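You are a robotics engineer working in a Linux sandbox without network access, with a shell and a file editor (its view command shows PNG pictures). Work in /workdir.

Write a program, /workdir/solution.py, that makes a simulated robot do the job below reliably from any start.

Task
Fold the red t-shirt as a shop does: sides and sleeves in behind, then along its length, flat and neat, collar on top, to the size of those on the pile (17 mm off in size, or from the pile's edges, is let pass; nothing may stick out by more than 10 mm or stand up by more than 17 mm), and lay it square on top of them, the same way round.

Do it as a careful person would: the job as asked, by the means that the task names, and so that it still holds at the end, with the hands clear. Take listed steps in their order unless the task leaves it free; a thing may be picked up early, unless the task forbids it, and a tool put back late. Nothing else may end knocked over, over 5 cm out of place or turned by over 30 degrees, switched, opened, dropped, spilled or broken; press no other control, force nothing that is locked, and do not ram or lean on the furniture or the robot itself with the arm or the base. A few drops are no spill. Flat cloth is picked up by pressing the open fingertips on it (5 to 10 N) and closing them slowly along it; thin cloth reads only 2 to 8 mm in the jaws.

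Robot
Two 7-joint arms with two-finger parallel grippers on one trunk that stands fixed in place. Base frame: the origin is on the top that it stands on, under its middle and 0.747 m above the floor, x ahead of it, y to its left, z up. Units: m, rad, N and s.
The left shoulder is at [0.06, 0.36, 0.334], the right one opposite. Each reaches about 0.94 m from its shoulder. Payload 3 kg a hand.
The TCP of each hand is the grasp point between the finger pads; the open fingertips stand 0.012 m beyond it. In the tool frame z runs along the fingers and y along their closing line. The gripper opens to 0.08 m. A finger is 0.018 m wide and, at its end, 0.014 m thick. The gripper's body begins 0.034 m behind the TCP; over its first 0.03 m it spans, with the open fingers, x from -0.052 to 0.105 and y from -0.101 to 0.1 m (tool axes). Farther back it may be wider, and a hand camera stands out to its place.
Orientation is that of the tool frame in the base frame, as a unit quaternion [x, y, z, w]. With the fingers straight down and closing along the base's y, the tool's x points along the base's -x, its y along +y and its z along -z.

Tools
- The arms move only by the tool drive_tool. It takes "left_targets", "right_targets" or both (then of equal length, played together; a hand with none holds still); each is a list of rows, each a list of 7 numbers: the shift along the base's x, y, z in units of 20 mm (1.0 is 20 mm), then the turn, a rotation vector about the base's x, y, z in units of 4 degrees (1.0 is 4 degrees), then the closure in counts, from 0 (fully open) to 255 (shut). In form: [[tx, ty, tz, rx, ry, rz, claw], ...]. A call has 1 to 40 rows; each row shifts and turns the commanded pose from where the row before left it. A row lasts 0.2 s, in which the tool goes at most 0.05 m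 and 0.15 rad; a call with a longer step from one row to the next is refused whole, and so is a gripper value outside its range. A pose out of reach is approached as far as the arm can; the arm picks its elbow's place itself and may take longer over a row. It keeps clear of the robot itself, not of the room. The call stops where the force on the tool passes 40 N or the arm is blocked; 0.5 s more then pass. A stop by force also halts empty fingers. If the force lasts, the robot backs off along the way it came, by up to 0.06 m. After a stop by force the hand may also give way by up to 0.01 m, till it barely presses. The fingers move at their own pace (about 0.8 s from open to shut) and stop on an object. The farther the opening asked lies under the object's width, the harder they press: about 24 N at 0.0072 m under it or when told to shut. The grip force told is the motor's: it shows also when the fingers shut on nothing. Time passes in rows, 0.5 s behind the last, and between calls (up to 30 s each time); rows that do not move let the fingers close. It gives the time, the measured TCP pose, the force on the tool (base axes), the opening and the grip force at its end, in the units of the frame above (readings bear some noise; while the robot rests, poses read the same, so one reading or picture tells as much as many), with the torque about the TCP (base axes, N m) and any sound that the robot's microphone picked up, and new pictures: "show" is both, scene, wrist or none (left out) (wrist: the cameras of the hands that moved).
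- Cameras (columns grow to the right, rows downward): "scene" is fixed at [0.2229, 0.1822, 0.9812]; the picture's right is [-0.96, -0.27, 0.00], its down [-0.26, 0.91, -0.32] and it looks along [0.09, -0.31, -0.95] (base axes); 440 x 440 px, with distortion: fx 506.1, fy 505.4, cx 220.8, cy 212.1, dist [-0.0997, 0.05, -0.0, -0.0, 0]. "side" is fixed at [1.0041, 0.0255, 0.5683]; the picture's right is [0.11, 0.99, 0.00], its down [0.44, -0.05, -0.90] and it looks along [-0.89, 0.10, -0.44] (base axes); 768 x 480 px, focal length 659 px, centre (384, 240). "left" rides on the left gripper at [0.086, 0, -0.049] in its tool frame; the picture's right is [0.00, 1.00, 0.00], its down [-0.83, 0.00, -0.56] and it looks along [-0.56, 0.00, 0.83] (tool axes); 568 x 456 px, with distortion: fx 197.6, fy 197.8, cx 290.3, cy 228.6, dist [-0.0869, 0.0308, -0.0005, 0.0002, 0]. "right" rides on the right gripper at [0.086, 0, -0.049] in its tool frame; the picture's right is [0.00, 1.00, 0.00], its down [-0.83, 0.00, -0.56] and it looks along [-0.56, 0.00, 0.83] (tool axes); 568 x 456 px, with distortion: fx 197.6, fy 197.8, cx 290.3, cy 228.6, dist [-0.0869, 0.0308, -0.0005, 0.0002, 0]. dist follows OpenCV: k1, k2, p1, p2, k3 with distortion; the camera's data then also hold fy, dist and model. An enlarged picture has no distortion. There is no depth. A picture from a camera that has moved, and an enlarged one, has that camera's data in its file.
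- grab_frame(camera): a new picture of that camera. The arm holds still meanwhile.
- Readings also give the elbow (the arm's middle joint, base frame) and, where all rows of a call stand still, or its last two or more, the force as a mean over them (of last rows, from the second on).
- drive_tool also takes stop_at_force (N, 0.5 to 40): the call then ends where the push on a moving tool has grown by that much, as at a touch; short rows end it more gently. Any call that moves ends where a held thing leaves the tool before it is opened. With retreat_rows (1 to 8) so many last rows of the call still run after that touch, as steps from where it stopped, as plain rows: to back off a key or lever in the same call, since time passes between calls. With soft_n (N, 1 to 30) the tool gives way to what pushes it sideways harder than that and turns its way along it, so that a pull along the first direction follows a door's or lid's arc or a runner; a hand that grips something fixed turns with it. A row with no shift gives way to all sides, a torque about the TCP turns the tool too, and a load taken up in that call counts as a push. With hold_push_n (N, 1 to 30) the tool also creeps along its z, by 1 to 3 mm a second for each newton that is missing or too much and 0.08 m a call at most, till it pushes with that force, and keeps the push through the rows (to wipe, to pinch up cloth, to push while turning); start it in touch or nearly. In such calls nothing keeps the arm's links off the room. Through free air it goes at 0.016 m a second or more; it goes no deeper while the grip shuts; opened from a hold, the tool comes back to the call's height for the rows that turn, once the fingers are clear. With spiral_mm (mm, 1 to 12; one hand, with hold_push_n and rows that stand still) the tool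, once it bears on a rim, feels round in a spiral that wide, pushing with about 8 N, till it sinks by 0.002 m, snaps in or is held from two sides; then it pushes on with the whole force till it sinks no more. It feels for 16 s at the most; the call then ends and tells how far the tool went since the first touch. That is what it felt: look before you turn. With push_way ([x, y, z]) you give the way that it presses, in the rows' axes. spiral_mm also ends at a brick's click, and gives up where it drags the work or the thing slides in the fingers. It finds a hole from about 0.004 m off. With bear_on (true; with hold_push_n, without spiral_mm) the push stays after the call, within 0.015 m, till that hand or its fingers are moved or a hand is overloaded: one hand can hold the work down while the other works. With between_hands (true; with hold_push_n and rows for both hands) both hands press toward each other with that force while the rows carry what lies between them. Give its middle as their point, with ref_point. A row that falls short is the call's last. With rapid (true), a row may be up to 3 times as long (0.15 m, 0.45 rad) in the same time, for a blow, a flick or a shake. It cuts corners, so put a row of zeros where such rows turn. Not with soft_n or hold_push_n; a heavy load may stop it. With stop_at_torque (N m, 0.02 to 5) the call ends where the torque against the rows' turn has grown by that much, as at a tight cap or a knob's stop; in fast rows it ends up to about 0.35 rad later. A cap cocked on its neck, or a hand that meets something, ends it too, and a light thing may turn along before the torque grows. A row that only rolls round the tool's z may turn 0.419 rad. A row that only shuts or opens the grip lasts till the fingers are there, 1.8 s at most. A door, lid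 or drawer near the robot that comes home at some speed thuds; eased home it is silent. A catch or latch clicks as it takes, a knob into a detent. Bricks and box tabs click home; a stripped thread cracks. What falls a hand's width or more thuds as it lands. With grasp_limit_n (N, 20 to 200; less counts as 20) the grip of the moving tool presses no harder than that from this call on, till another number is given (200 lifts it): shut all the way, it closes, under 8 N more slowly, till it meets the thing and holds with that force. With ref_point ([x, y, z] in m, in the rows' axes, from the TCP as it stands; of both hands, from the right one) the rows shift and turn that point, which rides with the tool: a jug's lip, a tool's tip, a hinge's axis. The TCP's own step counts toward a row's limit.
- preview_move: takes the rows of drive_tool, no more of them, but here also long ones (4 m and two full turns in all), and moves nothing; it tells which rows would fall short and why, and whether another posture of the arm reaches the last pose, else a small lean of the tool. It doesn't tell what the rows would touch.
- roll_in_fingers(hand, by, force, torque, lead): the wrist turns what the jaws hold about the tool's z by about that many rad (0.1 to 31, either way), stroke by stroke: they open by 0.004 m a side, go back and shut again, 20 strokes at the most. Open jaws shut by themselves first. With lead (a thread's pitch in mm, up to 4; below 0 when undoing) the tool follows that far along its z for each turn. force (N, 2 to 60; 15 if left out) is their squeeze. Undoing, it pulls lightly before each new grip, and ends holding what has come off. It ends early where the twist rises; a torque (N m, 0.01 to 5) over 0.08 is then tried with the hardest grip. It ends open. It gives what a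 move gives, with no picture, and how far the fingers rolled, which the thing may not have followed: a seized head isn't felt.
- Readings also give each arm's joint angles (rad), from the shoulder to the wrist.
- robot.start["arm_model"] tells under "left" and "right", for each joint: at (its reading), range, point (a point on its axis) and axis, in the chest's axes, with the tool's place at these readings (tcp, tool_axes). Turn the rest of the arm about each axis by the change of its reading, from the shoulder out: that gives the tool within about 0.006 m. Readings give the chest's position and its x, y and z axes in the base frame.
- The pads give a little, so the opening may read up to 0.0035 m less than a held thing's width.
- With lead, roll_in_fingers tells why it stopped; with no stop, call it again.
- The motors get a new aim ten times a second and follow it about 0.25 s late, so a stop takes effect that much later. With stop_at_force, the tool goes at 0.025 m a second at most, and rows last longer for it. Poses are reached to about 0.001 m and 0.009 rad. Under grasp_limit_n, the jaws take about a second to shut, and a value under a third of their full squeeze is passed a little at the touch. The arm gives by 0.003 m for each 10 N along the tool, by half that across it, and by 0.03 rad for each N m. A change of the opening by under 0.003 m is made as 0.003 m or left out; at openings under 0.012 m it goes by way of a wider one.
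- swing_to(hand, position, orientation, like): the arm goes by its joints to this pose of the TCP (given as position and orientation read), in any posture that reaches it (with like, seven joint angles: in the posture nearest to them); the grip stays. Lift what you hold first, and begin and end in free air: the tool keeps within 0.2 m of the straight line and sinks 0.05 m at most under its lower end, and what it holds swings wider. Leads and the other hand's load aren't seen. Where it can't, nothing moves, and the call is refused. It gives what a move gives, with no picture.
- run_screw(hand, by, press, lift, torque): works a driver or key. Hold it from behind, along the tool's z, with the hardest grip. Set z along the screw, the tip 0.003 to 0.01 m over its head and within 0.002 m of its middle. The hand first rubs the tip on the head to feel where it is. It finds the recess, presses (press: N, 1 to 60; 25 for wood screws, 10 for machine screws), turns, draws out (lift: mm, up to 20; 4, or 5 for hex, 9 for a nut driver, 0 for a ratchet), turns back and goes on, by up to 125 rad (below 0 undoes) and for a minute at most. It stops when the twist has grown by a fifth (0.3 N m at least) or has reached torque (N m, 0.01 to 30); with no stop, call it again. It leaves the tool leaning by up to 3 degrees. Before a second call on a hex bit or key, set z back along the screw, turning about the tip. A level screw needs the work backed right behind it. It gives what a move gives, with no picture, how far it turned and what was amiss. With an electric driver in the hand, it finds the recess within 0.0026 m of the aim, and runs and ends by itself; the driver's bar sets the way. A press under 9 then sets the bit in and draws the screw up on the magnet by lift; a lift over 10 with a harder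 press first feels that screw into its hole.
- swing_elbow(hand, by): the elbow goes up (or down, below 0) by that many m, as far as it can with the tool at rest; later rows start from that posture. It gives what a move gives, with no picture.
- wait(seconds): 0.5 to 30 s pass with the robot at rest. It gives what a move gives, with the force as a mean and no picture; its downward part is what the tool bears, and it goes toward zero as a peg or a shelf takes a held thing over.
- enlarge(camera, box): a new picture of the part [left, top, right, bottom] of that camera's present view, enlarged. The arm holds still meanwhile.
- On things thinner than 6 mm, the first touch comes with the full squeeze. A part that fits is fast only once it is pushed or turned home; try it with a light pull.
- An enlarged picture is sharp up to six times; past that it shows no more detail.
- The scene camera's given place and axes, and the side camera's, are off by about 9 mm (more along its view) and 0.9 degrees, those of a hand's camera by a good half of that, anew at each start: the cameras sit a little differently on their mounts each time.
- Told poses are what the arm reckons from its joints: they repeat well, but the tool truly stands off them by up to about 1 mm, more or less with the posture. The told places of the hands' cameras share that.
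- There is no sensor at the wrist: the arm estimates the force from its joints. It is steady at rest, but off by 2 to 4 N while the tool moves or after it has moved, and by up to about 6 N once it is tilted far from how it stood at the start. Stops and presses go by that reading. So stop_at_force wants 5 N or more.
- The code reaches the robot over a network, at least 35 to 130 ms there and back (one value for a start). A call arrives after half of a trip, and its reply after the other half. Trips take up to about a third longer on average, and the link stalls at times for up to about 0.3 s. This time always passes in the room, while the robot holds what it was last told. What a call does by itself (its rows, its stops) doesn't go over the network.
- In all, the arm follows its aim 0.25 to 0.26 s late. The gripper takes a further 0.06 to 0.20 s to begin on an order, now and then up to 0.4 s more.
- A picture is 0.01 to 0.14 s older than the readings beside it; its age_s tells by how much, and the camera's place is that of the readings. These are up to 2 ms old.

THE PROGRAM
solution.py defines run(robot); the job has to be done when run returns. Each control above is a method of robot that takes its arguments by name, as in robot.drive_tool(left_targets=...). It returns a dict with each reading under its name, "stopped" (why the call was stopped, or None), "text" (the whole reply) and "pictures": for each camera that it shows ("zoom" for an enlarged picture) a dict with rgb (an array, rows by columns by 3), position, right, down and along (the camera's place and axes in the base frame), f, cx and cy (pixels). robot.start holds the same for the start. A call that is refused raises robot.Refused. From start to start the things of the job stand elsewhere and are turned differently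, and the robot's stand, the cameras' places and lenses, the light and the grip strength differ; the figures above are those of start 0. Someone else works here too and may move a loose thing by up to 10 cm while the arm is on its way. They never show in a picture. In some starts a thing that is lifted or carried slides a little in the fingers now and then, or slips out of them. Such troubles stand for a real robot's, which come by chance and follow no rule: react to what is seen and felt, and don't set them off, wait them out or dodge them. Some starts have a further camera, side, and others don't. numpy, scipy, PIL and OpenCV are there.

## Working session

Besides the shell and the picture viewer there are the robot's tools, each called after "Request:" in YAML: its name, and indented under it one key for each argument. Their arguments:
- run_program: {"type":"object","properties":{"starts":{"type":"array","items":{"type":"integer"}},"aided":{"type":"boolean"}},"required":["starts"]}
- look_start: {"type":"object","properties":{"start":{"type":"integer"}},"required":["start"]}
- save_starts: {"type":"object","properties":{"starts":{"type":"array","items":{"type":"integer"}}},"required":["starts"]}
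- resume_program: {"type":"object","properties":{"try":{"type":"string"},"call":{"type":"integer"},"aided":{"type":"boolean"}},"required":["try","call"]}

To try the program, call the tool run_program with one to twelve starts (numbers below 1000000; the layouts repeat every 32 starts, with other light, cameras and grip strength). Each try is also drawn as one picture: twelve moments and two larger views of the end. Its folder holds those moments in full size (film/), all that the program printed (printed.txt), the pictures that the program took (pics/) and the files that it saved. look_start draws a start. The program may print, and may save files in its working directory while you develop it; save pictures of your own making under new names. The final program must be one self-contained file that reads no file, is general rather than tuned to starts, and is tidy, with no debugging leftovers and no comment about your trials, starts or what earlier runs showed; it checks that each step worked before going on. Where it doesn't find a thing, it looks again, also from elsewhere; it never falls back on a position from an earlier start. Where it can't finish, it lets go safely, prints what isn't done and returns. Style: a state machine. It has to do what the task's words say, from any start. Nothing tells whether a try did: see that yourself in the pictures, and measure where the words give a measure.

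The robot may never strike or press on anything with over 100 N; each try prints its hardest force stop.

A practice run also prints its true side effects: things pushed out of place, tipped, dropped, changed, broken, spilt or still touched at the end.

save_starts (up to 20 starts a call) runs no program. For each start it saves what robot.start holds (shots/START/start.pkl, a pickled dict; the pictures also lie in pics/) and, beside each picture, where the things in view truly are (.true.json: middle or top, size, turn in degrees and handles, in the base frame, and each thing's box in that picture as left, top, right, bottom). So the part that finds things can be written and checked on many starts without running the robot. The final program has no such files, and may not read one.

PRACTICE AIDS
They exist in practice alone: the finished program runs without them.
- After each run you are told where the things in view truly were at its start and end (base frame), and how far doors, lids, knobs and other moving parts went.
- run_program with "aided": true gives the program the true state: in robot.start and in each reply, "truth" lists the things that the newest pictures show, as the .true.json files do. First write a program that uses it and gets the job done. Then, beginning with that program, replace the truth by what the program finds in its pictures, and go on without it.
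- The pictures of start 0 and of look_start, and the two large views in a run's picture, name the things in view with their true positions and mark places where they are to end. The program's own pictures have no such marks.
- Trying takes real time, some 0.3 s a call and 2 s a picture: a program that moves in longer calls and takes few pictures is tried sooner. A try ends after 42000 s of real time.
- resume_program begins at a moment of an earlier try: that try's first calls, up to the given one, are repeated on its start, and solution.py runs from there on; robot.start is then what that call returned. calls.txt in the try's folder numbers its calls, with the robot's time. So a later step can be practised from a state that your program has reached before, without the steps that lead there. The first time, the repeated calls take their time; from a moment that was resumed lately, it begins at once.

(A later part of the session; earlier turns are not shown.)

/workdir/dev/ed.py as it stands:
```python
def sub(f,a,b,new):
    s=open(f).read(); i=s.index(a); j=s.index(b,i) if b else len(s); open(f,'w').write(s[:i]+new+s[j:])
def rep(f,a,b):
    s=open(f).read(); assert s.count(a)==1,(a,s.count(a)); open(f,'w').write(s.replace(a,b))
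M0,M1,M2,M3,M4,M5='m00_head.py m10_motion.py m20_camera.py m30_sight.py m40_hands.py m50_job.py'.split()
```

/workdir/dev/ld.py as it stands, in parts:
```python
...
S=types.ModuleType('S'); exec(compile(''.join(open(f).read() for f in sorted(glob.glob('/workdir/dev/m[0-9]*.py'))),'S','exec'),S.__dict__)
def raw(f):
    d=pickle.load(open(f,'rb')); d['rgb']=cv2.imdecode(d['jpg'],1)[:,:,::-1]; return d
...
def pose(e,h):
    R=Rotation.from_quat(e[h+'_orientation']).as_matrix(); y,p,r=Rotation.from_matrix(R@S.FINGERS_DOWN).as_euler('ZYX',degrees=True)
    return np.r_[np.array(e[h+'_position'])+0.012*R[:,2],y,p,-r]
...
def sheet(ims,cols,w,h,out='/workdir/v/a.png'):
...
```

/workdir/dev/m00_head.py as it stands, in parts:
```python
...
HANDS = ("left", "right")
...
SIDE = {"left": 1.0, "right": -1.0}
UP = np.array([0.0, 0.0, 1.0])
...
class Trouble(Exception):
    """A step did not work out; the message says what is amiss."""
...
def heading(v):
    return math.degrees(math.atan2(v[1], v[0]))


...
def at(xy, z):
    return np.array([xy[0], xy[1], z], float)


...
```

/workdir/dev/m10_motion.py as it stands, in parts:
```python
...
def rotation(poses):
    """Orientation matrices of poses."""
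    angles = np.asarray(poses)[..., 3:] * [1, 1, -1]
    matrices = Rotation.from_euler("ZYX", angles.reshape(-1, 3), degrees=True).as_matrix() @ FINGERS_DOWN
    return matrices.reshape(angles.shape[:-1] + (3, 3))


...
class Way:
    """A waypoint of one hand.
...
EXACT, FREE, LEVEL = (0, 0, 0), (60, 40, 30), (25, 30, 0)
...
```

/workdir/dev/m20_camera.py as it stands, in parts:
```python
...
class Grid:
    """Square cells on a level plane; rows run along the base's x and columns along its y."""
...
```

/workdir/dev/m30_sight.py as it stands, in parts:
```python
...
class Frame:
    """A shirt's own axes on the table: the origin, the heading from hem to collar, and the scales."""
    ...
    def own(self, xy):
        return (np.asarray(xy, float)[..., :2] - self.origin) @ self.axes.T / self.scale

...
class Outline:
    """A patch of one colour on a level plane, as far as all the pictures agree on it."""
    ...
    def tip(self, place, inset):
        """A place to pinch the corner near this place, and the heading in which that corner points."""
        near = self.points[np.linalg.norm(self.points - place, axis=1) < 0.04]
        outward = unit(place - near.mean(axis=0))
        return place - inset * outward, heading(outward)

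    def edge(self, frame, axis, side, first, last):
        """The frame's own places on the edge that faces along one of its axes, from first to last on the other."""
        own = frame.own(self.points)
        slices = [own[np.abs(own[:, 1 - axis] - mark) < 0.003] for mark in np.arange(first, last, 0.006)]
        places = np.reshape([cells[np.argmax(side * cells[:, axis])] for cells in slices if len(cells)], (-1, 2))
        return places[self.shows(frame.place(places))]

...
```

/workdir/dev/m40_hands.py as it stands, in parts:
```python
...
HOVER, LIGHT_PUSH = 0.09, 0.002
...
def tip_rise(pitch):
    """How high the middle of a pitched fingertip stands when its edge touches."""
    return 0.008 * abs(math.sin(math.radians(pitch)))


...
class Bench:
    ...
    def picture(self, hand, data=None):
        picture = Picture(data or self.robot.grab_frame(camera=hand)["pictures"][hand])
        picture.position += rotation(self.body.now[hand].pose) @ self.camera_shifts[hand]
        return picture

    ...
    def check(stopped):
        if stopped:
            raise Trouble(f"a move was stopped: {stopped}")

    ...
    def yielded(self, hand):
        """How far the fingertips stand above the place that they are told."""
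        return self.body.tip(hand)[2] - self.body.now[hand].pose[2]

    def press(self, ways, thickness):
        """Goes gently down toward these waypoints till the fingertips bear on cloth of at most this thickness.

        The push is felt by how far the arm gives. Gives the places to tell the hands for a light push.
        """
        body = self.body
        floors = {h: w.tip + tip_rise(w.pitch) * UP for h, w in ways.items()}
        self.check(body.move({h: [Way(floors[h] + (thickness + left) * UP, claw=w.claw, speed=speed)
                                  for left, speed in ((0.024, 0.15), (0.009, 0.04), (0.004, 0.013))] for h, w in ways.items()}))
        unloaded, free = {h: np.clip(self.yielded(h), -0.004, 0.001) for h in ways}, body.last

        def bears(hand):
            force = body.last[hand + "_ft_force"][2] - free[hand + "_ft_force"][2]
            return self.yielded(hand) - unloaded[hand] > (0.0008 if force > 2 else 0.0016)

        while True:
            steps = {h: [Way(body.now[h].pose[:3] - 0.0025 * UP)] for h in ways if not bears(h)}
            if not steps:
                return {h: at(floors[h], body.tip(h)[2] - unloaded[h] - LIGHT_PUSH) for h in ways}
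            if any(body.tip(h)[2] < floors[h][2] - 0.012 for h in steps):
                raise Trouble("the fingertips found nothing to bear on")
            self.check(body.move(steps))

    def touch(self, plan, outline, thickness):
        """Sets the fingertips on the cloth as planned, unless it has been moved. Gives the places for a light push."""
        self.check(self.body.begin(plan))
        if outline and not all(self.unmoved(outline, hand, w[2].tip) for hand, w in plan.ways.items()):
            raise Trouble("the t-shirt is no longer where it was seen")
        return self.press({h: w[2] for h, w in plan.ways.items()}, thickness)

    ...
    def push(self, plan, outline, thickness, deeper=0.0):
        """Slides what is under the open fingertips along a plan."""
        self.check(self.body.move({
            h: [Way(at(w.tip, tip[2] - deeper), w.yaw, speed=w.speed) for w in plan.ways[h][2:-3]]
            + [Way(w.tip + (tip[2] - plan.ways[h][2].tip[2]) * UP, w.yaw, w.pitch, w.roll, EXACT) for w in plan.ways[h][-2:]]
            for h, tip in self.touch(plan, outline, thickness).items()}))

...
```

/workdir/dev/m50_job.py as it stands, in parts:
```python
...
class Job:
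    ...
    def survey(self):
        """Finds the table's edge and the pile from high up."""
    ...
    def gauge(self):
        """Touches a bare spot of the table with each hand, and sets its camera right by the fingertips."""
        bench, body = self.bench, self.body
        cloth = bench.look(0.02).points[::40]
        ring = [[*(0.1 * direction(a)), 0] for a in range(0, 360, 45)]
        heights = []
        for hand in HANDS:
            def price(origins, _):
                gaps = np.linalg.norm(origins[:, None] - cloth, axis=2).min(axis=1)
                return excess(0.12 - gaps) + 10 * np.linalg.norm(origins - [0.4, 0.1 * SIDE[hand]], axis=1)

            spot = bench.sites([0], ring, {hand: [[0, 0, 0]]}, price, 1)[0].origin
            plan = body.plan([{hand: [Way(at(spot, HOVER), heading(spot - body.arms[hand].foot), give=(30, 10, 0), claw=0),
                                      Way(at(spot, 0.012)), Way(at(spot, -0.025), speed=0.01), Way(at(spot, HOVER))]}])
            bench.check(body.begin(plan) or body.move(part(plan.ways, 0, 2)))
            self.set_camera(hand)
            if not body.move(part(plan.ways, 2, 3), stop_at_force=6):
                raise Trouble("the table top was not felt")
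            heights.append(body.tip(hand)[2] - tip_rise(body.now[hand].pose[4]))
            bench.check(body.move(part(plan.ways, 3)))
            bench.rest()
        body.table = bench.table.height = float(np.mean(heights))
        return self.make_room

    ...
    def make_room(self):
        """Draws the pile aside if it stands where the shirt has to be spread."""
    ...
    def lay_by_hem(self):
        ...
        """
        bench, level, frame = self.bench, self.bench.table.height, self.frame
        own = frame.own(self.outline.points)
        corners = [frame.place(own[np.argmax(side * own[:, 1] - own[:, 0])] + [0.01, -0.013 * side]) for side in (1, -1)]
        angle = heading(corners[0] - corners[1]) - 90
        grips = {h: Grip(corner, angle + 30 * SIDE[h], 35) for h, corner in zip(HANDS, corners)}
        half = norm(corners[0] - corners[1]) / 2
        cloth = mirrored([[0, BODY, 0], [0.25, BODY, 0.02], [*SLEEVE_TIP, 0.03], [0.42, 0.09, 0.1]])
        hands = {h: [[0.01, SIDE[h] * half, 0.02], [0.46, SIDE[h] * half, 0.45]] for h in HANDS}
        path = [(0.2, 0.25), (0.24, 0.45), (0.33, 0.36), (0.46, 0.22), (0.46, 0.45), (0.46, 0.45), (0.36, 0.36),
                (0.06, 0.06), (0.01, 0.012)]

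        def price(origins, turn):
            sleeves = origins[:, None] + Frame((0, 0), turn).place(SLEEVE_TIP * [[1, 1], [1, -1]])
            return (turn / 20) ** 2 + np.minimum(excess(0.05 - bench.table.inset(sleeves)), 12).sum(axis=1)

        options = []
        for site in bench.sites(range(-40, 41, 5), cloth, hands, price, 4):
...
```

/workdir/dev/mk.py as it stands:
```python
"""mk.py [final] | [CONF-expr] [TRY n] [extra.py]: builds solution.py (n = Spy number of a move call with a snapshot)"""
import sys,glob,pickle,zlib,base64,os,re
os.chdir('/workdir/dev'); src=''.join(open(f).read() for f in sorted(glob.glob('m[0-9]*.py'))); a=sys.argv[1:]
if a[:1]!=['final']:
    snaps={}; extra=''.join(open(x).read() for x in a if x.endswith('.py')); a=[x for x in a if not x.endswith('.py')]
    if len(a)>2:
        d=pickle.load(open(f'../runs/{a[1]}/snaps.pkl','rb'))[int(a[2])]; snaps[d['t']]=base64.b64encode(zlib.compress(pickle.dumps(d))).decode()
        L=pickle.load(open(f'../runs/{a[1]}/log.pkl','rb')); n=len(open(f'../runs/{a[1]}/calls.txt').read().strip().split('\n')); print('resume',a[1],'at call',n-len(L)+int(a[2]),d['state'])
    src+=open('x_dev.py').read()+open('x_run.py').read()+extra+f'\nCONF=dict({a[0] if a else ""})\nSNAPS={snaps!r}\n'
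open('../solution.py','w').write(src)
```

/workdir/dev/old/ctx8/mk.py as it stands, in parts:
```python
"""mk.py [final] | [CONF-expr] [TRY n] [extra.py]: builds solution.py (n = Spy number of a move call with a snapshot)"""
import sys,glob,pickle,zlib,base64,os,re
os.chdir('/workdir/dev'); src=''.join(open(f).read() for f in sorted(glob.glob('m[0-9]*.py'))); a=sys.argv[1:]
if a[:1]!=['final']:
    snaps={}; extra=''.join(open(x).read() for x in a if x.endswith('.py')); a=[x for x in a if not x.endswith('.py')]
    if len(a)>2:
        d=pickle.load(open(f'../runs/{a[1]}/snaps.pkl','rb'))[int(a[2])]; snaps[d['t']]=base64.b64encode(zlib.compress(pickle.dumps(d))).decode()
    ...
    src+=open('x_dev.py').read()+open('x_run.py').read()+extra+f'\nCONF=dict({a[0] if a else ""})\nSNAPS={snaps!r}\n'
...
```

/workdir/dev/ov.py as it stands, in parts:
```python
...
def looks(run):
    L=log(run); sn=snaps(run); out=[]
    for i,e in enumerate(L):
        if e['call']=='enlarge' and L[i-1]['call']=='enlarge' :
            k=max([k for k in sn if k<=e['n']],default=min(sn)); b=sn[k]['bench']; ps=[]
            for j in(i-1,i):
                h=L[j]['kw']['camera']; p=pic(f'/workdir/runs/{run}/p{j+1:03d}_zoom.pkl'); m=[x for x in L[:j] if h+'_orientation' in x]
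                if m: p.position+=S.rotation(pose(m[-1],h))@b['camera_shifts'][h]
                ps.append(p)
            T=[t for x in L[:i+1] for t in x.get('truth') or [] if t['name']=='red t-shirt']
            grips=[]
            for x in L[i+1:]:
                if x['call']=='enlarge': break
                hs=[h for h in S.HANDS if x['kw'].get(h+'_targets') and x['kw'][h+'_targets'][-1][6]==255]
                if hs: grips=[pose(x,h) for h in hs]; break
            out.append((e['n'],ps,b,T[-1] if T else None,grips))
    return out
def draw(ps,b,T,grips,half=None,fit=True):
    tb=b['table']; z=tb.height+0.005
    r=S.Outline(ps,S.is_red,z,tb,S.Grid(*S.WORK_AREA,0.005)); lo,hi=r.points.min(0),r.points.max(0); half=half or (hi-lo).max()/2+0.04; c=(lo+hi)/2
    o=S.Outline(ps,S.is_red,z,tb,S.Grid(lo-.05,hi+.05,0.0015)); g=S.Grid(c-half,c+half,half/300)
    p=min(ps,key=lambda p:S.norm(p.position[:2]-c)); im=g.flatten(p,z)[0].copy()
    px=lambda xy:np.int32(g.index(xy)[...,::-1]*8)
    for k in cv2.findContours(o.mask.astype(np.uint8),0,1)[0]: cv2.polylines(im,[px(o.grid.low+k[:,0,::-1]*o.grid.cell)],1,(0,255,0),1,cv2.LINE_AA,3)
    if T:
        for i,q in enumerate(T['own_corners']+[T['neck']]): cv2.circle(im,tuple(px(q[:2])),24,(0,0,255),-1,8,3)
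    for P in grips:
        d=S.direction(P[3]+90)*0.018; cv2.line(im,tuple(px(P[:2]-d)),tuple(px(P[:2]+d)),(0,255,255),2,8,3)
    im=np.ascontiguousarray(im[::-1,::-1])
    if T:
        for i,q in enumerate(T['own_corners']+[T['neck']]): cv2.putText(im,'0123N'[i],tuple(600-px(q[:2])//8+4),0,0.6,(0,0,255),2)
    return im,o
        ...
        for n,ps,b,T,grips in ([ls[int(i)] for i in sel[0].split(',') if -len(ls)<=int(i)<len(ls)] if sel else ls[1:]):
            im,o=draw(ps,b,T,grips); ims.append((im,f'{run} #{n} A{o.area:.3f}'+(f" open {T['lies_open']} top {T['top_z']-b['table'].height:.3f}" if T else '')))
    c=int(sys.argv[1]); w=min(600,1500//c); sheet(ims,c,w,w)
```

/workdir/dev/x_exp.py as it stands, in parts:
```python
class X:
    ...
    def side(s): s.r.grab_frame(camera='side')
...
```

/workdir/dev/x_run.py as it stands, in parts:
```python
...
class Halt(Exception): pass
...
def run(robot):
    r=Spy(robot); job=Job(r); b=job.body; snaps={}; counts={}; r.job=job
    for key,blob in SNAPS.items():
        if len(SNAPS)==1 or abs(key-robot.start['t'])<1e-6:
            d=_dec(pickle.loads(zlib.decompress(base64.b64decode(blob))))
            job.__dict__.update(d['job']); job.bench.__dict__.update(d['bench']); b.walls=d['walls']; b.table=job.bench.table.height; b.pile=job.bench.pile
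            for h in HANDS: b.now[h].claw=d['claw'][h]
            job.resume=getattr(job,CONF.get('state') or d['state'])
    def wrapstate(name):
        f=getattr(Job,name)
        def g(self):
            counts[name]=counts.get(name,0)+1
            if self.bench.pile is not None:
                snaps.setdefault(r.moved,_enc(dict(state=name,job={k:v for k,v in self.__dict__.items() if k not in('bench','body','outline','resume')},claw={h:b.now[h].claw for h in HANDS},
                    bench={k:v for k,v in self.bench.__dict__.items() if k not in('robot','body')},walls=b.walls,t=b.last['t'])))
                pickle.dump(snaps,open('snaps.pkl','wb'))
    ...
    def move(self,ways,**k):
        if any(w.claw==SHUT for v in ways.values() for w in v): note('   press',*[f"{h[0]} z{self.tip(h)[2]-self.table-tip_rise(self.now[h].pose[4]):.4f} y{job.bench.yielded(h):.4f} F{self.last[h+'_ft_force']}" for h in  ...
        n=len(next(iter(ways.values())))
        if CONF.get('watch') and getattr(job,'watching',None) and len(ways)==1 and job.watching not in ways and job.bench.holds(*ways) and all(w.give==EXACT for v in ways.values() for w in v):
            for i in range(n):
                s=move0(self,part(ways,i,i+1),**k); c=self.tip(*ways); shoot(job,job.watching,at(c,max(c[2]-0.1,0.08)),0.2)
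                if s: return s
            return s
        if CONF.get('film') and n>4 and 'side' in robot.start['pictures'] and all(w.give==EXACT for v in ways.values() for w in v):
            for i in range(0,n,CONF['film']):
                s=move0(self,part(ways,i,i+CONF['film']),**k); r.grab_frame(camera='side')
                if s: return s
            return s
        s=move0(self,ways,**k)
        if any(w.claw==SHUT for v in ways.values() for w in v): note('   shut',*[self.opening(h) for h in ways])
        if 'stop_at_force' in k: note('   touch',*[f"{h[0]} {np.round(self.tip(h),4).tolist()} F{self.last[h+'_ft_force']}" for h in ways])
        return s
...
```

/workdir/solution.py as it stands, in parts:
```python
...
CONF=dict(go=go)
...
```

```bash
cd /workdir/dev; mkdir -p old/ctx9; cp m*.py old/ctx9/; python3 - <<'E'
from ed import *
sub(M4,"    def press(self, ways, thickness):","    def touch(self",'''    def press(self, ways, thickness):
        """Goes gently down toward these waypoints till the fingertips bear on cloth of at most this thickness.

        The push is felt by how far the arm gives. Gives the places to tell the hands for a light push. These
        always lie above the table top, on which the closing fingers would judder.
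        """
        body = self.body
        floors = {h: w.tip + tip_rise(w.pitch) * UP for h, w in ways.items()}
        self.check(body.move({h: [Way(floors[h] + (thickness + left) * UP, claw=w.claw, speed=speed)
                                  for left, speed in ((0.024, 0.15), (0.009, 0.04), (0.004, 0.013))] for h, w in ways.items()}))
        unloaded, free = {h: np.clip(self.yielded(h), -0.004, 0.001) for h in ways}, body.last
        lowest = {h: self.table.height + tip_rise(w.pitch) + 0.0005 - unloaded[h] for h, w in ways.items()}

        def bears(hand):
            force = body.last[hand + "_ft_force"][2] - free[hand + "_ft_force"][2]
            return (self.yielded(hand) - unloaded[hand] > (0.0008 if force > 2 else 0.0016)
                    or body.now[hand].pose[2] < lowest[hand] + 0.0002)

        while True:
            steps = {h: [Way(at(floors[h], max(body.now[h].pose[2] - 0.0025, lowest[h])))] for h in ways if not bears(h)}
            if not steps:
                return {h: at(floors[h], max(body.tip(h)[2] - unloaded[h] - LIGHT_PUSH, lowest[h])) for h in ways}
            if any(body.tip(h)[2] < floors[h][2] - 0.012 for h in steps):
                raise Trouble("the fingertips found nothing to bear on")
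            self.check(body.move(steps))

''')
rep(M5,"speed=0.01), Way(at(spot, HOVER))","speed=0.006), Way(at(spot, HOVER))")
E
cat ps.py; ls ../runs/051_start68/pics | head; python3 - <<'E'
from ld import *
ims=[(cv2.imread(sorted(glob.glob(f'/workdir/runs/051_start{s}/pics/*side.png'))[0])[:,:,::-1],str(s)) for s in (64,68,69,76)]
sheet(ims,2,600,375)
E
```

```text
"""ps.py run cols n...: these pictures"""
from ld import *
run=sys.argv[1]; c=int(sys.argv[2]); ns=[]
for a in sys.argv[3:]: lo,*hi=a.split('-'); ns+=range(int(lo),int((hi or [lo])[0])+1)
fs=[f for n in ns for f in glob.glob(f'../runs/{run}/p{n:03d}_*.pkl')]
up=lambda d:d['rgb'][::-1,::-1] if d['down'][2]>0.05 else d['rgb']
sheet([(up(raw(f)),f.split('/')[-1][1:6]) for f in fs],c,1500//c,int(1500//c*0.8))
000_left.json
000_left.png
000_right.json
000_right.png
000_scene.json
000_scene.png
000_side.json
000_side.png
002_left.json
002_left.png
```

View /workdir/v/a.png

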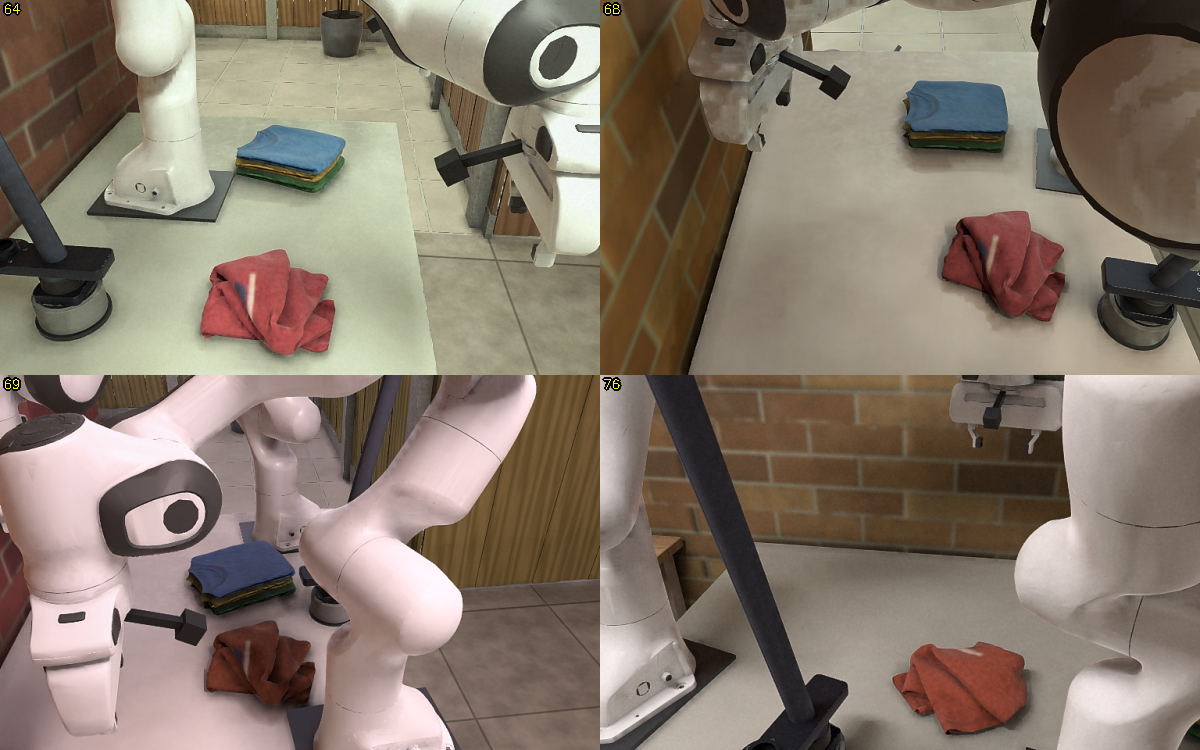

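```bash
cd /workdir/dev; python3 mk.py "film=1,most=dict(lay_by_hem=1,fold_side=0)" 051_start68 109
```

```text
resume 051_start68 at call 109 lay_by_hem
```

Request:
resume_program:
  try: "051_start68"
  call: 109
  aided: true

```text
start 68: the program crashed; ended at 188 s after 0 calls; force stops 2, the hardest at 46 N; side effects: none; picture: runs/053_start68/film.png
truly, at the start (base frame, m): red t-shirt middle [0.212, -0.065, 0.018], its own corners (two of the hem, then the upper outer ends) [[0.169, -0.1, -0.001], [0.215, -0.058, -0.002], [0.259, -0.117, -0.002], [0.142, 0.036, -0.002]], the middle of its top edge [0.248, -0.02, -0.002], 22% lying open; folded blue t-shirt middle [0.342, -0.422, 0.048], turned -82.0 degrees; folded yellow t-shirt middle [0.353, -0.425, 0.027], turned -81.0 degrees; folded green t-shirt middle [0.347, -0.423, 0.007], turned -84.0 degrees
truly, at the end (base frame, m): red t-shirt middle [0.495, 0.026, 0.002], its own corners (two of the hem, then the upper outer ends) [[0.326, -0.148, -0.001], [0.277, 0.161, -0.002], [0.534, 0.266, 0.008], [0.613, -0.207, 0.002]], the middle of its top edge [0.493, 0.018, 0.003], 70% lying open
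Traceback (most recent call last):
  File "solution.py", line 1942, in run
    try: CONF.get('go',Job.run)(job)
         ~~~~~~~~~~~~~~~~~~~~~~^^^^^
  File "solution.py", line 1329, in run
    state = state()
  File "solution.py", line 1912, in g
    return f(self)
  File "solution.py", line 1568, in lay_by_hem
    own = frame.own(self.outline.points)
                    ^^^^^^^^^^^^^^^^^^^
AttributeError: 'NoneType' object has no attribute 'points'
```

```bash
cd /workdir/dev; python3 - <<'E'
from ed import *
rep('x_run.py',"job.resume=getattr(job,CONF.get('state') or d['state'])","job.resume=getattr(job,CONF.get('state') or {**dict.fromkeys('lay_by_hem spread draw_out gather turn_round'.split(),'inspect'),**dict.fromkeys('fold_side fold_length'.split(),'check_folds'),**dict.fromkeys('carry fetch_pile'.split(),'check_packet')}.get(d['state'],d['state']))")
E
python3 mk.py "film=1,most=dict(lay_by_hem=1,fold_side=0)" 051_start68 109
```

```text
resume 051_start68 at call 109 lay_by_hem
```

Request:
resume_program:
  try: "051_start68"
  call: 109
  aided: true

```text
start 68: the program ran to its end; ended at 227 s after 18 calls; force stops 0; side effects: none; picture: runs/054_start68/film.png
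truly, at the start (base frame, m): red t-shirt middle [0.212, -0.065, 0.018], its own corners (two of the hem, then the upper outer ends) [[0.169, -0.1, -0.001], [0.215, -0.058, -0.002], [0.259, -0.117, -0.002], [0.142, 0.036, -0.002]], the middle of its top edge [0.248, -0.02, -0.002], 22% lying open; folded blue t-shirt middle [0.342, -0.422, 0.048], turned -82.0 degrees; folded yellow t-shirt middle [0.353, -0.425, 0.027], turned -81.0 degrees; folded green t-shirt middle [0.347, -0.423, 0.007], turned -84.0 degrees
truly, at the end (base frame, m): red t-shirt middle [0.326, 0.022, 0.002], its own corners (two of the hem, then the upper outer ends) [[0.13, -0.165, 0.004], [0.075, 0.123, 0.008], [0.381, 0.178, -0.002], [0.438, -0.123, -0.002]], the middle of its top edge [0.519, 0.059, -0.002], 89% lying open
```

```bash
cd /workdir/dev; cut -c1-220 ../runs/054_start68/notes.txt; python3 - <<'E'
from ld import *
fs=sorted(glob.glob('/workdir/runs/054_start68/p*_side.pkl'))
sheet([(raw(f)['rgb'],f[-13:-9]) for f in fs],3,500,312)
E
```

```text
#0 (m0) inspect t 188.4 w 0 open 0.7 top 0.02
#4 (m0) lay_by_hem t 188.4 w 2 open 0.7 top 0.02
   plan 0 cost 3.5 l [0.292, 0.142][-33, 16]->[0.098, 0.126, 0.009][0, 35, -13] r [0.336, -0.133][58, 10]->[0.146, -0.148, 0.009][41, 37, -8]
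   press l z0.0026 y0.0016 F[0.7, 0.4, 5.7] r z0.0023 y0.0013 F[-0.9, -0.6, 1.9]
   shut 0.002 0.004
#13 (m13) inspect t 223.1 w 156 open 0.89 top 0.027
#18 (m14) lay_by_hem t 226.5 w 161 open 0.89 top 0.027
HALT
END t 226.5 w 161Traceback (most recent call last):
  File "<stdin>", line 3, in <module>
  File "/workdir/dev/ld.py", line 25, in sheet
    cv2.imwrite(out,o[:,:,::-1])
    ~~~~~~~~~~~^^^^^^^^^^^^^^^^^
cv2.error: OpenCV(4.12.0) /io/opencv/modules/imgcodecs/src/loadsave.cpp:1146: error: (-215:Assertion failed) !_img.empty() in function 'imwrite'
```

View /workdir/v/a.png

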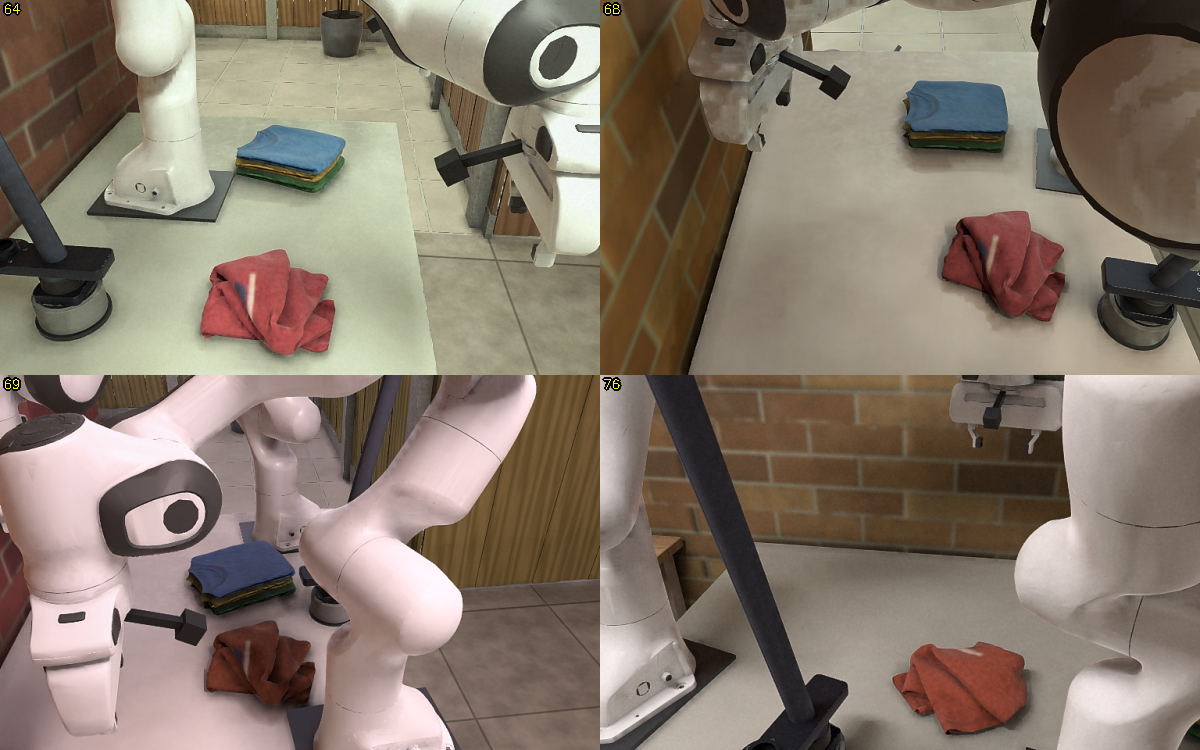

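```bash
cd /workdir/dev; python3 - <<'E'
from ed import *
rep('x_run.py'," and 'side' in robot.start['pictures'] and all"," and all")
E
cat > fs.py <<'E'
"""fs.py run cols [crop l t r b] : side camera film"""
from ld import *
fs=sorted(glob.glob(f'/workdir/runs/{sys.argv[1]}/p*_side.pkl')); c=int(sys.argv[2]); l,t,r,b=map(int,sys.argv[3:7]) if len(sys.argv)>3 else (0,0,768,480)
w=min(1500//c,r-l+100); sheet([(raw(f)['rgb'][t:b,l:r],f[-13:-9]) for f in fs],c,w,int(w*(b-t)/(r-l))+1)
E
python3 mk.py "film=1,most=dict(lay_by_hem=1,fold_side=0)" 051_start68 109
```

```text
resume 051_start68 at call 109 lay_by_hem
```

Request:
resume_program:
  try: "051_start68"
  call: 109
  aided: true

```text
start 68: the program ran to its end; ended at 234 s after 35 calls; force stops 0; side effects: none; picture: runs/055_start68/film.png
truly, at the start (base frame, m): red t-shirt middle [0.212, -0.065, 0.018], its own corners (two of the hem, then the upper outer ends) [[0.169, -0.1, -0.001], [0.215, -0.058, -0.002], [0.259, -0.117, -0.002], [0.142, 0.036, -0.002]], the middle of its top edge [0.248, -0.02, -0.002], 22% lying open; folded blue t-shirt middle [0.342, -0.422, 0.048], turned -82.0 degrees; folded yellow t-shirt middle [0.353, -0.425, 0.027], turned -81.0 degrees; folded green t-shirt middle [0.347, -0.423, 0.007], turned -84.0 degrees
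truly, at the end (base frame, m): red t-shirt middle [0.328, 0.02, 0.002], its own corners (two of the hem, then the upper outer ends) [[0.126, -0.158, -0.002], [0.078, 0.122, 0.002], [0.406, 0.184, -0.002], [0.464, -0.115, -0.003]], the middle of its top edge [0.52, 0.052, -0.001], 88% lying open
```

```bash
cd /workdir/dev; python3 fs.py 055_start68 3
```

```text
(no output)
```

View /workdir/v/a.png

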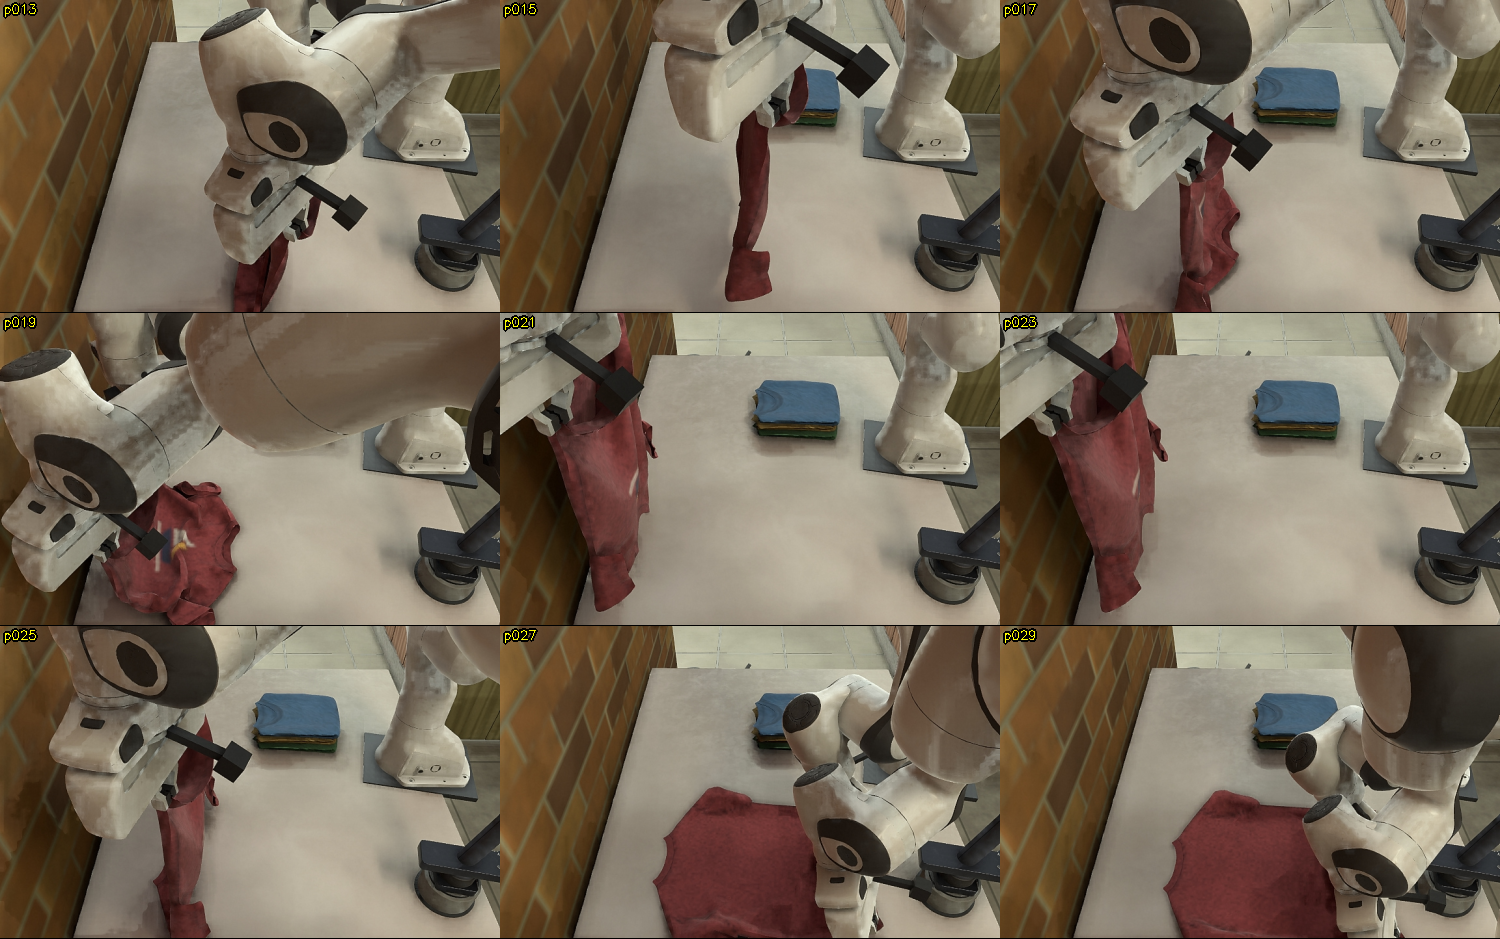

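```bash
cd /workdir/dev; python3 - <<'E'
from ed import *
sub(M5,"        path = [(0.2, 0.25)","        def price(origins, turn)","""        path = [(0.25, 0.2), (0.36, 0.3), (0.38, 0.33), (0.38, 0.35), (0.38, 0.37), (0.28, 0.29), (0.06, 0.08), (0.01, 0.012)]

""")
rep(M5,"[0.46, SIDE[h] * half, 0.45]]","[0.38, SIDE[h] * half, 0.37]]")
E
python3 mk.py "film=1,most=dict(lay_by_hem=1,fold_side=0)" 051_start68 109
```

```text
resume 051_start68 at call 109 lay_by_hem
```

Request:
resume_program:
  try: "051_start68"
  call: 109
  aided: true

```text
start 68: the program ran to its end; ended at 225 s after 33 calls; force stops 0; side effects: none; picture: runs/056_start68/film.png
truly, at the start (base frame, m): red t-shirt middle [0.212, -0.065, 0.018], its own corners (two of the hem, then the upper outer ends) [[0.169, -0.1, -0.001], [0.215, -0.058, -0.002], [0.259, -0.117, -0.002], [0.142, 0.036, -0.002]], the middle of its top edge [0.248, -0.02, -0.002], 22% lying open; folded blue t-shirt middle [0.342, -0.422, 0.048], turned -82.0 degrees; folded yellow t-shirt middle [0.353, -0.425, 0.027], turned -81.0 degrees; folded green t-shirt middle [0.347, -0.423, 0.007], turned -84.0 degrees
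truly, at the end (base frame, m): red t-shirt middle [0.4, 0.024, 0.001], its own corners (two of the hem, then the upper outer ends) [[0.205, -0.166, 0.0], [0.148, 0.136, 0.003], [0.467, 0.193, -0.002], [0.532, -0.127, -0.003]], the middle of its top edge [0.595, 0.057, -0.002], 92% lying open
```

```bash
cd /workdir/dev; cut -c1-200 ../runs/056_start68/notes.txt; python3 fs.py 056_start68 3
```

```text
#0 (m0) inspect t 188.4 w 0 open 0.7 top 0.02
#4 (m0) lay_by_hem t 188.4 w 2 open 0.7 top 0.02
   plan 0 cost 1.3 l [0.292, 0.142][-42, 15]->[0.173, 0.126, 0.009][-35, 25, -5] r [0.336, -0.133][65, 9]->[0.221, -0.148, 0.009][62, 21, -8]
   press l z0.0025 y0.0015 F[0.1, -0.3, 5.4] r z0.0023 y0.0013 F[-1.3, -0.5, 3.6]
   shut 0.002 0.004
#28 (m28) inspect t 221.9 w 161 open 0.92 top 0.02
#33 (m29) lay_by_hem t 224.3 w 165 open 0.92 top 0.02
HALT
END t 224.3 w 165
```

View /workdir/v/a.png

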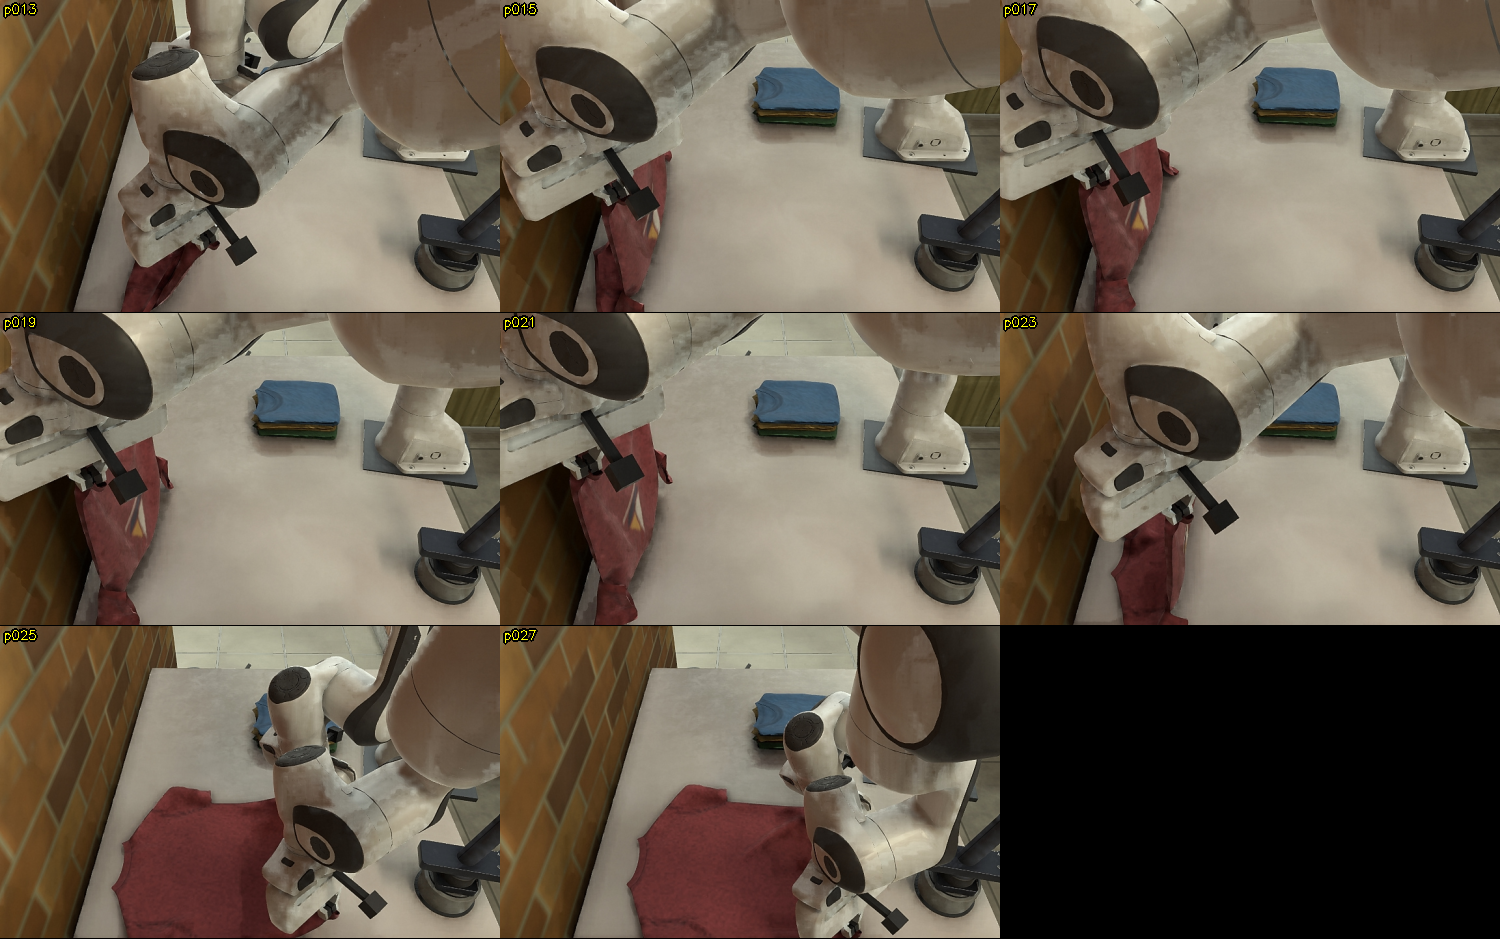

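```bash
cd /workdir/dev; python3 - <<'E'
from ed import *
sub(M5,"        path = [(0.25, 0.2)","        def price(origins, turn)","""        path = [(0.25, 0.2), (0.36, 0.27), (0.38, 0.29), (0.25, 0.23), (0.06, 0.08), (0.01, 0.012)]

""")
E
python3 mk.py "film=1,most=dict(lay_by_hem=1,fold_side=0)" 051_start68 109
```

```text
resume 051_start68 at call 109 lay_by_hem
```

Request:
resume_program:
  try: "051_start68"
  call: 109
  aided: true

```text
start 68: the program ran to its end; ended at 228 s after 29 calls; force stops 0; side effects: none; picture: runs/057_start68/film.png
truly, at the start (base frame, m): red t-shirt middle [0.212, -0.065, 0.018], its own corners (two of the hem, then the upper outer ends) [[0.169, -0.1, -0.001], [0.215, -0.058, -0.002], [0.259, -0.117, -0.002], [0.142, 0.036, -0.002]], the middle of its top edge [0.248, -0.02, -0.002], 22% lying open; folded blue t-shirt middle [0.342, -0.422, 0.048], turned -82.0 degrees; folded yellow t-shirt middle [0.353, -0.425, 0.027], turned -81.0 degrees; folded green t-shirt middle [0.347, -0.423, 0.007], turned -84.0 degrees
truly, at the end (base frame, m): red t-shirt middle [0.4, 0.021, 0.0], its own corners (two of the hem, then the upper outer ends) [[0.205, -0.166, 0.0], [0.149, 0.139, 0.003], [0.463, 0.271, 0.008], [0.547, -0.203, 0.006]], the middle of its top edge [0.594, 0.051, -0.002], 96% lying open
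```

```bash
cd /workdir/dev; python3 fs.py 057_start68 3; cp ../v/a.png ../v/b.png; python3 ov.py 3 056_start68:-1 057_start68:0,-1; python3 -c "
import cv2,numpy as np
a,b=cv2.imread('/workdir/v/a.png'),cv2.imread('/workdir/v/b.png'); cv2.imwrite('/workdir/v/a.png',np.vstack([b,a]))"
```

```text
(no output)
```

View /workdir/v/a.png

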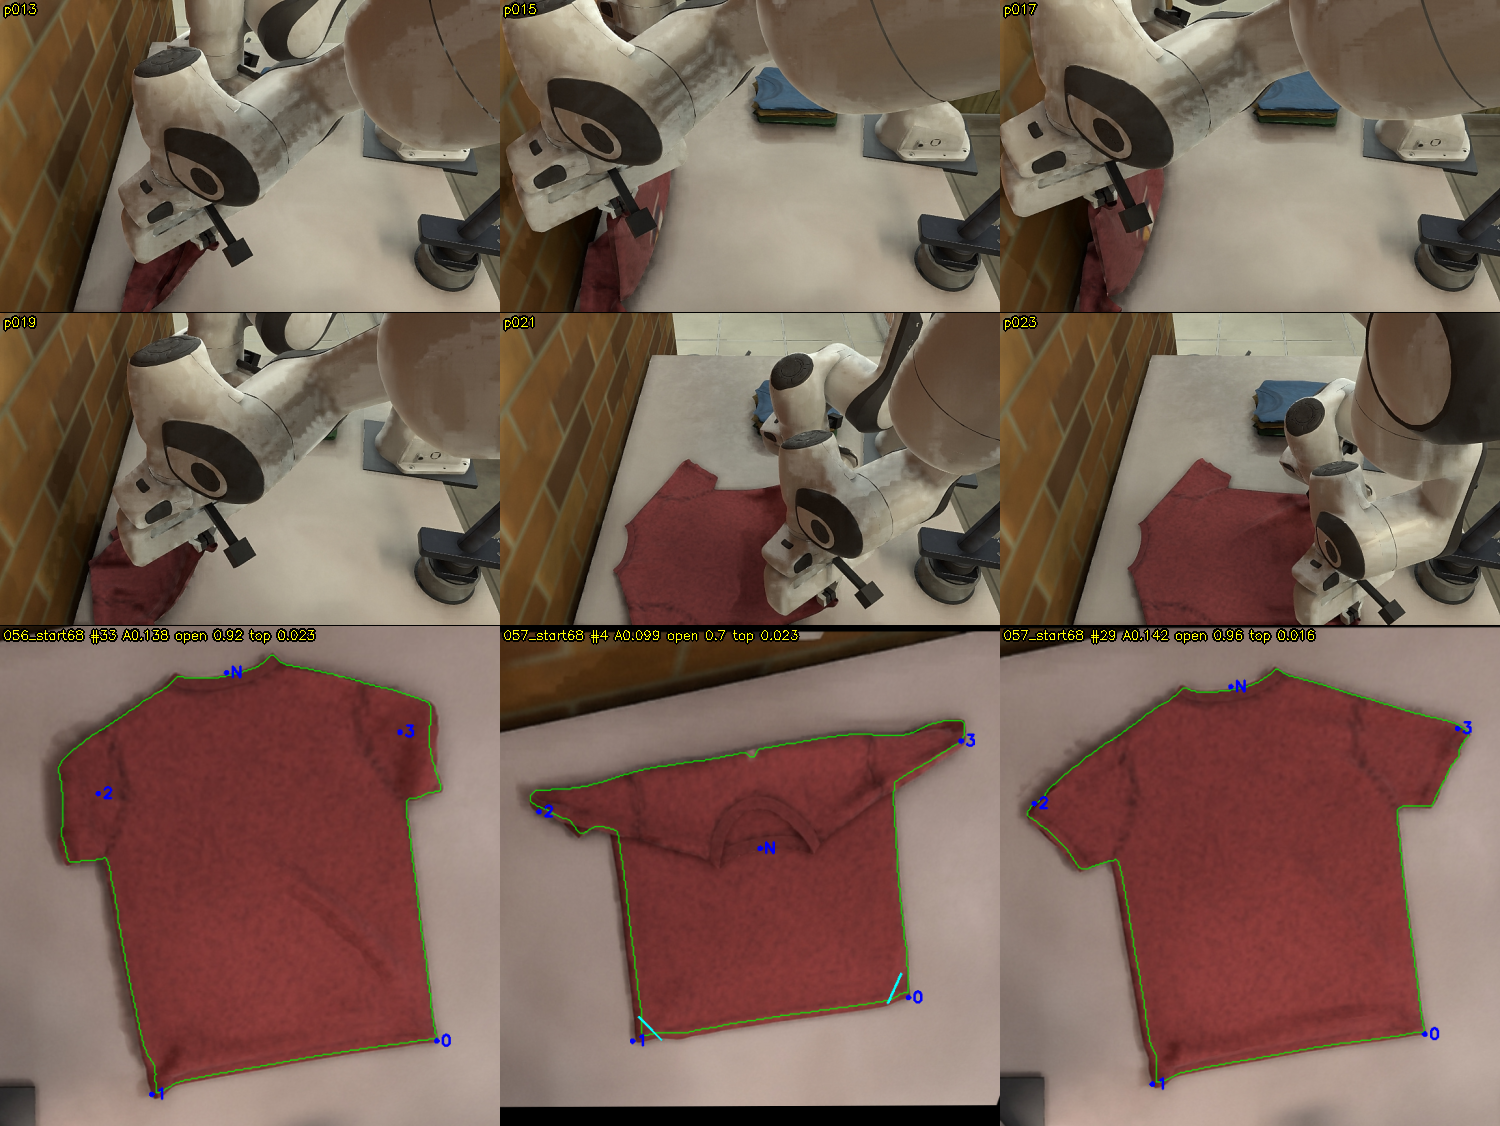

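```bash
cd /workdir/dev; cat > ce.py <<'E'
"""camera errors at the corners of flat shirts"""
from ov import *
for run in sys.argv[1:]:
    for n,ps,b,T,g in looks(run):
        if T and T['lies_open']>0.87:
            tb=b['table']; c=np.array(T['own_corners'])[:,:2]; F=S.Frame(c[:2].mean(0),S.heading(c[1]-c[0])-90); out=[]
            for p in ps:
                o=S.Outline([p],S.is_red,tb.height+0.004,tb,S.Grid(c.min(0)-.1,c.max(0)+.15,0.001))
                e=[np.median(o.edge(F,0,-1,-.12,.12)[:,0]),np.median(o.edge(F,1,1,.03,.2)[:,1])-.156,np.median(o.edge(F,1,-1,.03,.2)[:,1])+.156]
                k=o.edge(F,0,1,-.01,.01); e.append(np.median(k[:,0])-F.own(T['neck'])[0] if len(k) else np.nan)
                out.append(np.round(1000*np.array(e),1).tolist())
            print(run,n,'hem,left,right,neck',*out, [np.round(1000*b['camera_shifts'][h],1).tolist() for h in S.HANDS]); break
E
python3 ce.py 051_start64 051_start68 051_start69 051_start76 057_start68 2>&1 | tail; ls ../runs | grep 03[0-3]
```

```text
051_start64 127 hem,left,right,neck [2.5, 0.0, -5.1, nan] [0.2, 3.2, 0.1, nan] [[6.3, -3.0, -6.0], [1.8, 2.1, -3.3]]
051_start68 127 hem,left,right,neck [5.8, -2.1, -9.5, -1.6] [8.4, -4.9, -7.2, -1.2] [[0.9, 4.5, -4.8], [4.8, 0.0, -3.6]]
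051_start69 178 hem,left,right,neck [-1.0, 2.6, -8.6, -4.9] [3.1, 1.7, -7.0, -1.9] [[10.5, -8.7, -10.8], [-1.4, 0.6, 5.4]]
051_start76 92 hem,left,right,neck [-2.3, 5.5, -4.9, -5.2] [1.4, 14.0, 3.1, -0.3] [[5.4, 3.6, -6.6], [3.6, -3.3, -1.8]]
057_start68 29 hem,left,right,neck [3.8, 0.0, -5.7, -1.7] [6.4, -7.3, -9.4, -1.7] [[0.9, 4.5, -4.8], [4.8, 0.0, -3.6]]
030_start32
030_start36
030_start37
030_start38
030_start43
030_start46
031_start32
031_start33
031_start35
031_start36
031_start39
031_start54
032_start32
032_start33
032_start54
033_start32
```

```bash
cd /workdir/dev; cat > c11.py <<'E'
def go(job):
    job.survey(); job.gauge(); B=job.bench; b=job.body
    eye={h:B.picture(h).position for h in HANDS}; mount={h:(eye[h]-b.now[h].pose[:3])@rotation(b.now[h].pose) for h in HANDS}
    for yaw,pitch in ((-40,18),(40,18),(0,-15),(0,18)):
        B.check(b.move({h:[Way(eye[h]-rotation([0,0,0,yaw,pitch,0])@mount[h],yaw,pitch,give=EXACT)] for h in HANDS}))
        for h in HANDS: B.picture(h)
    job.make_room()
E
python3 mk.py "go=go,most=dict(make_room=0)" c11.py
```

```text
(no output)
```

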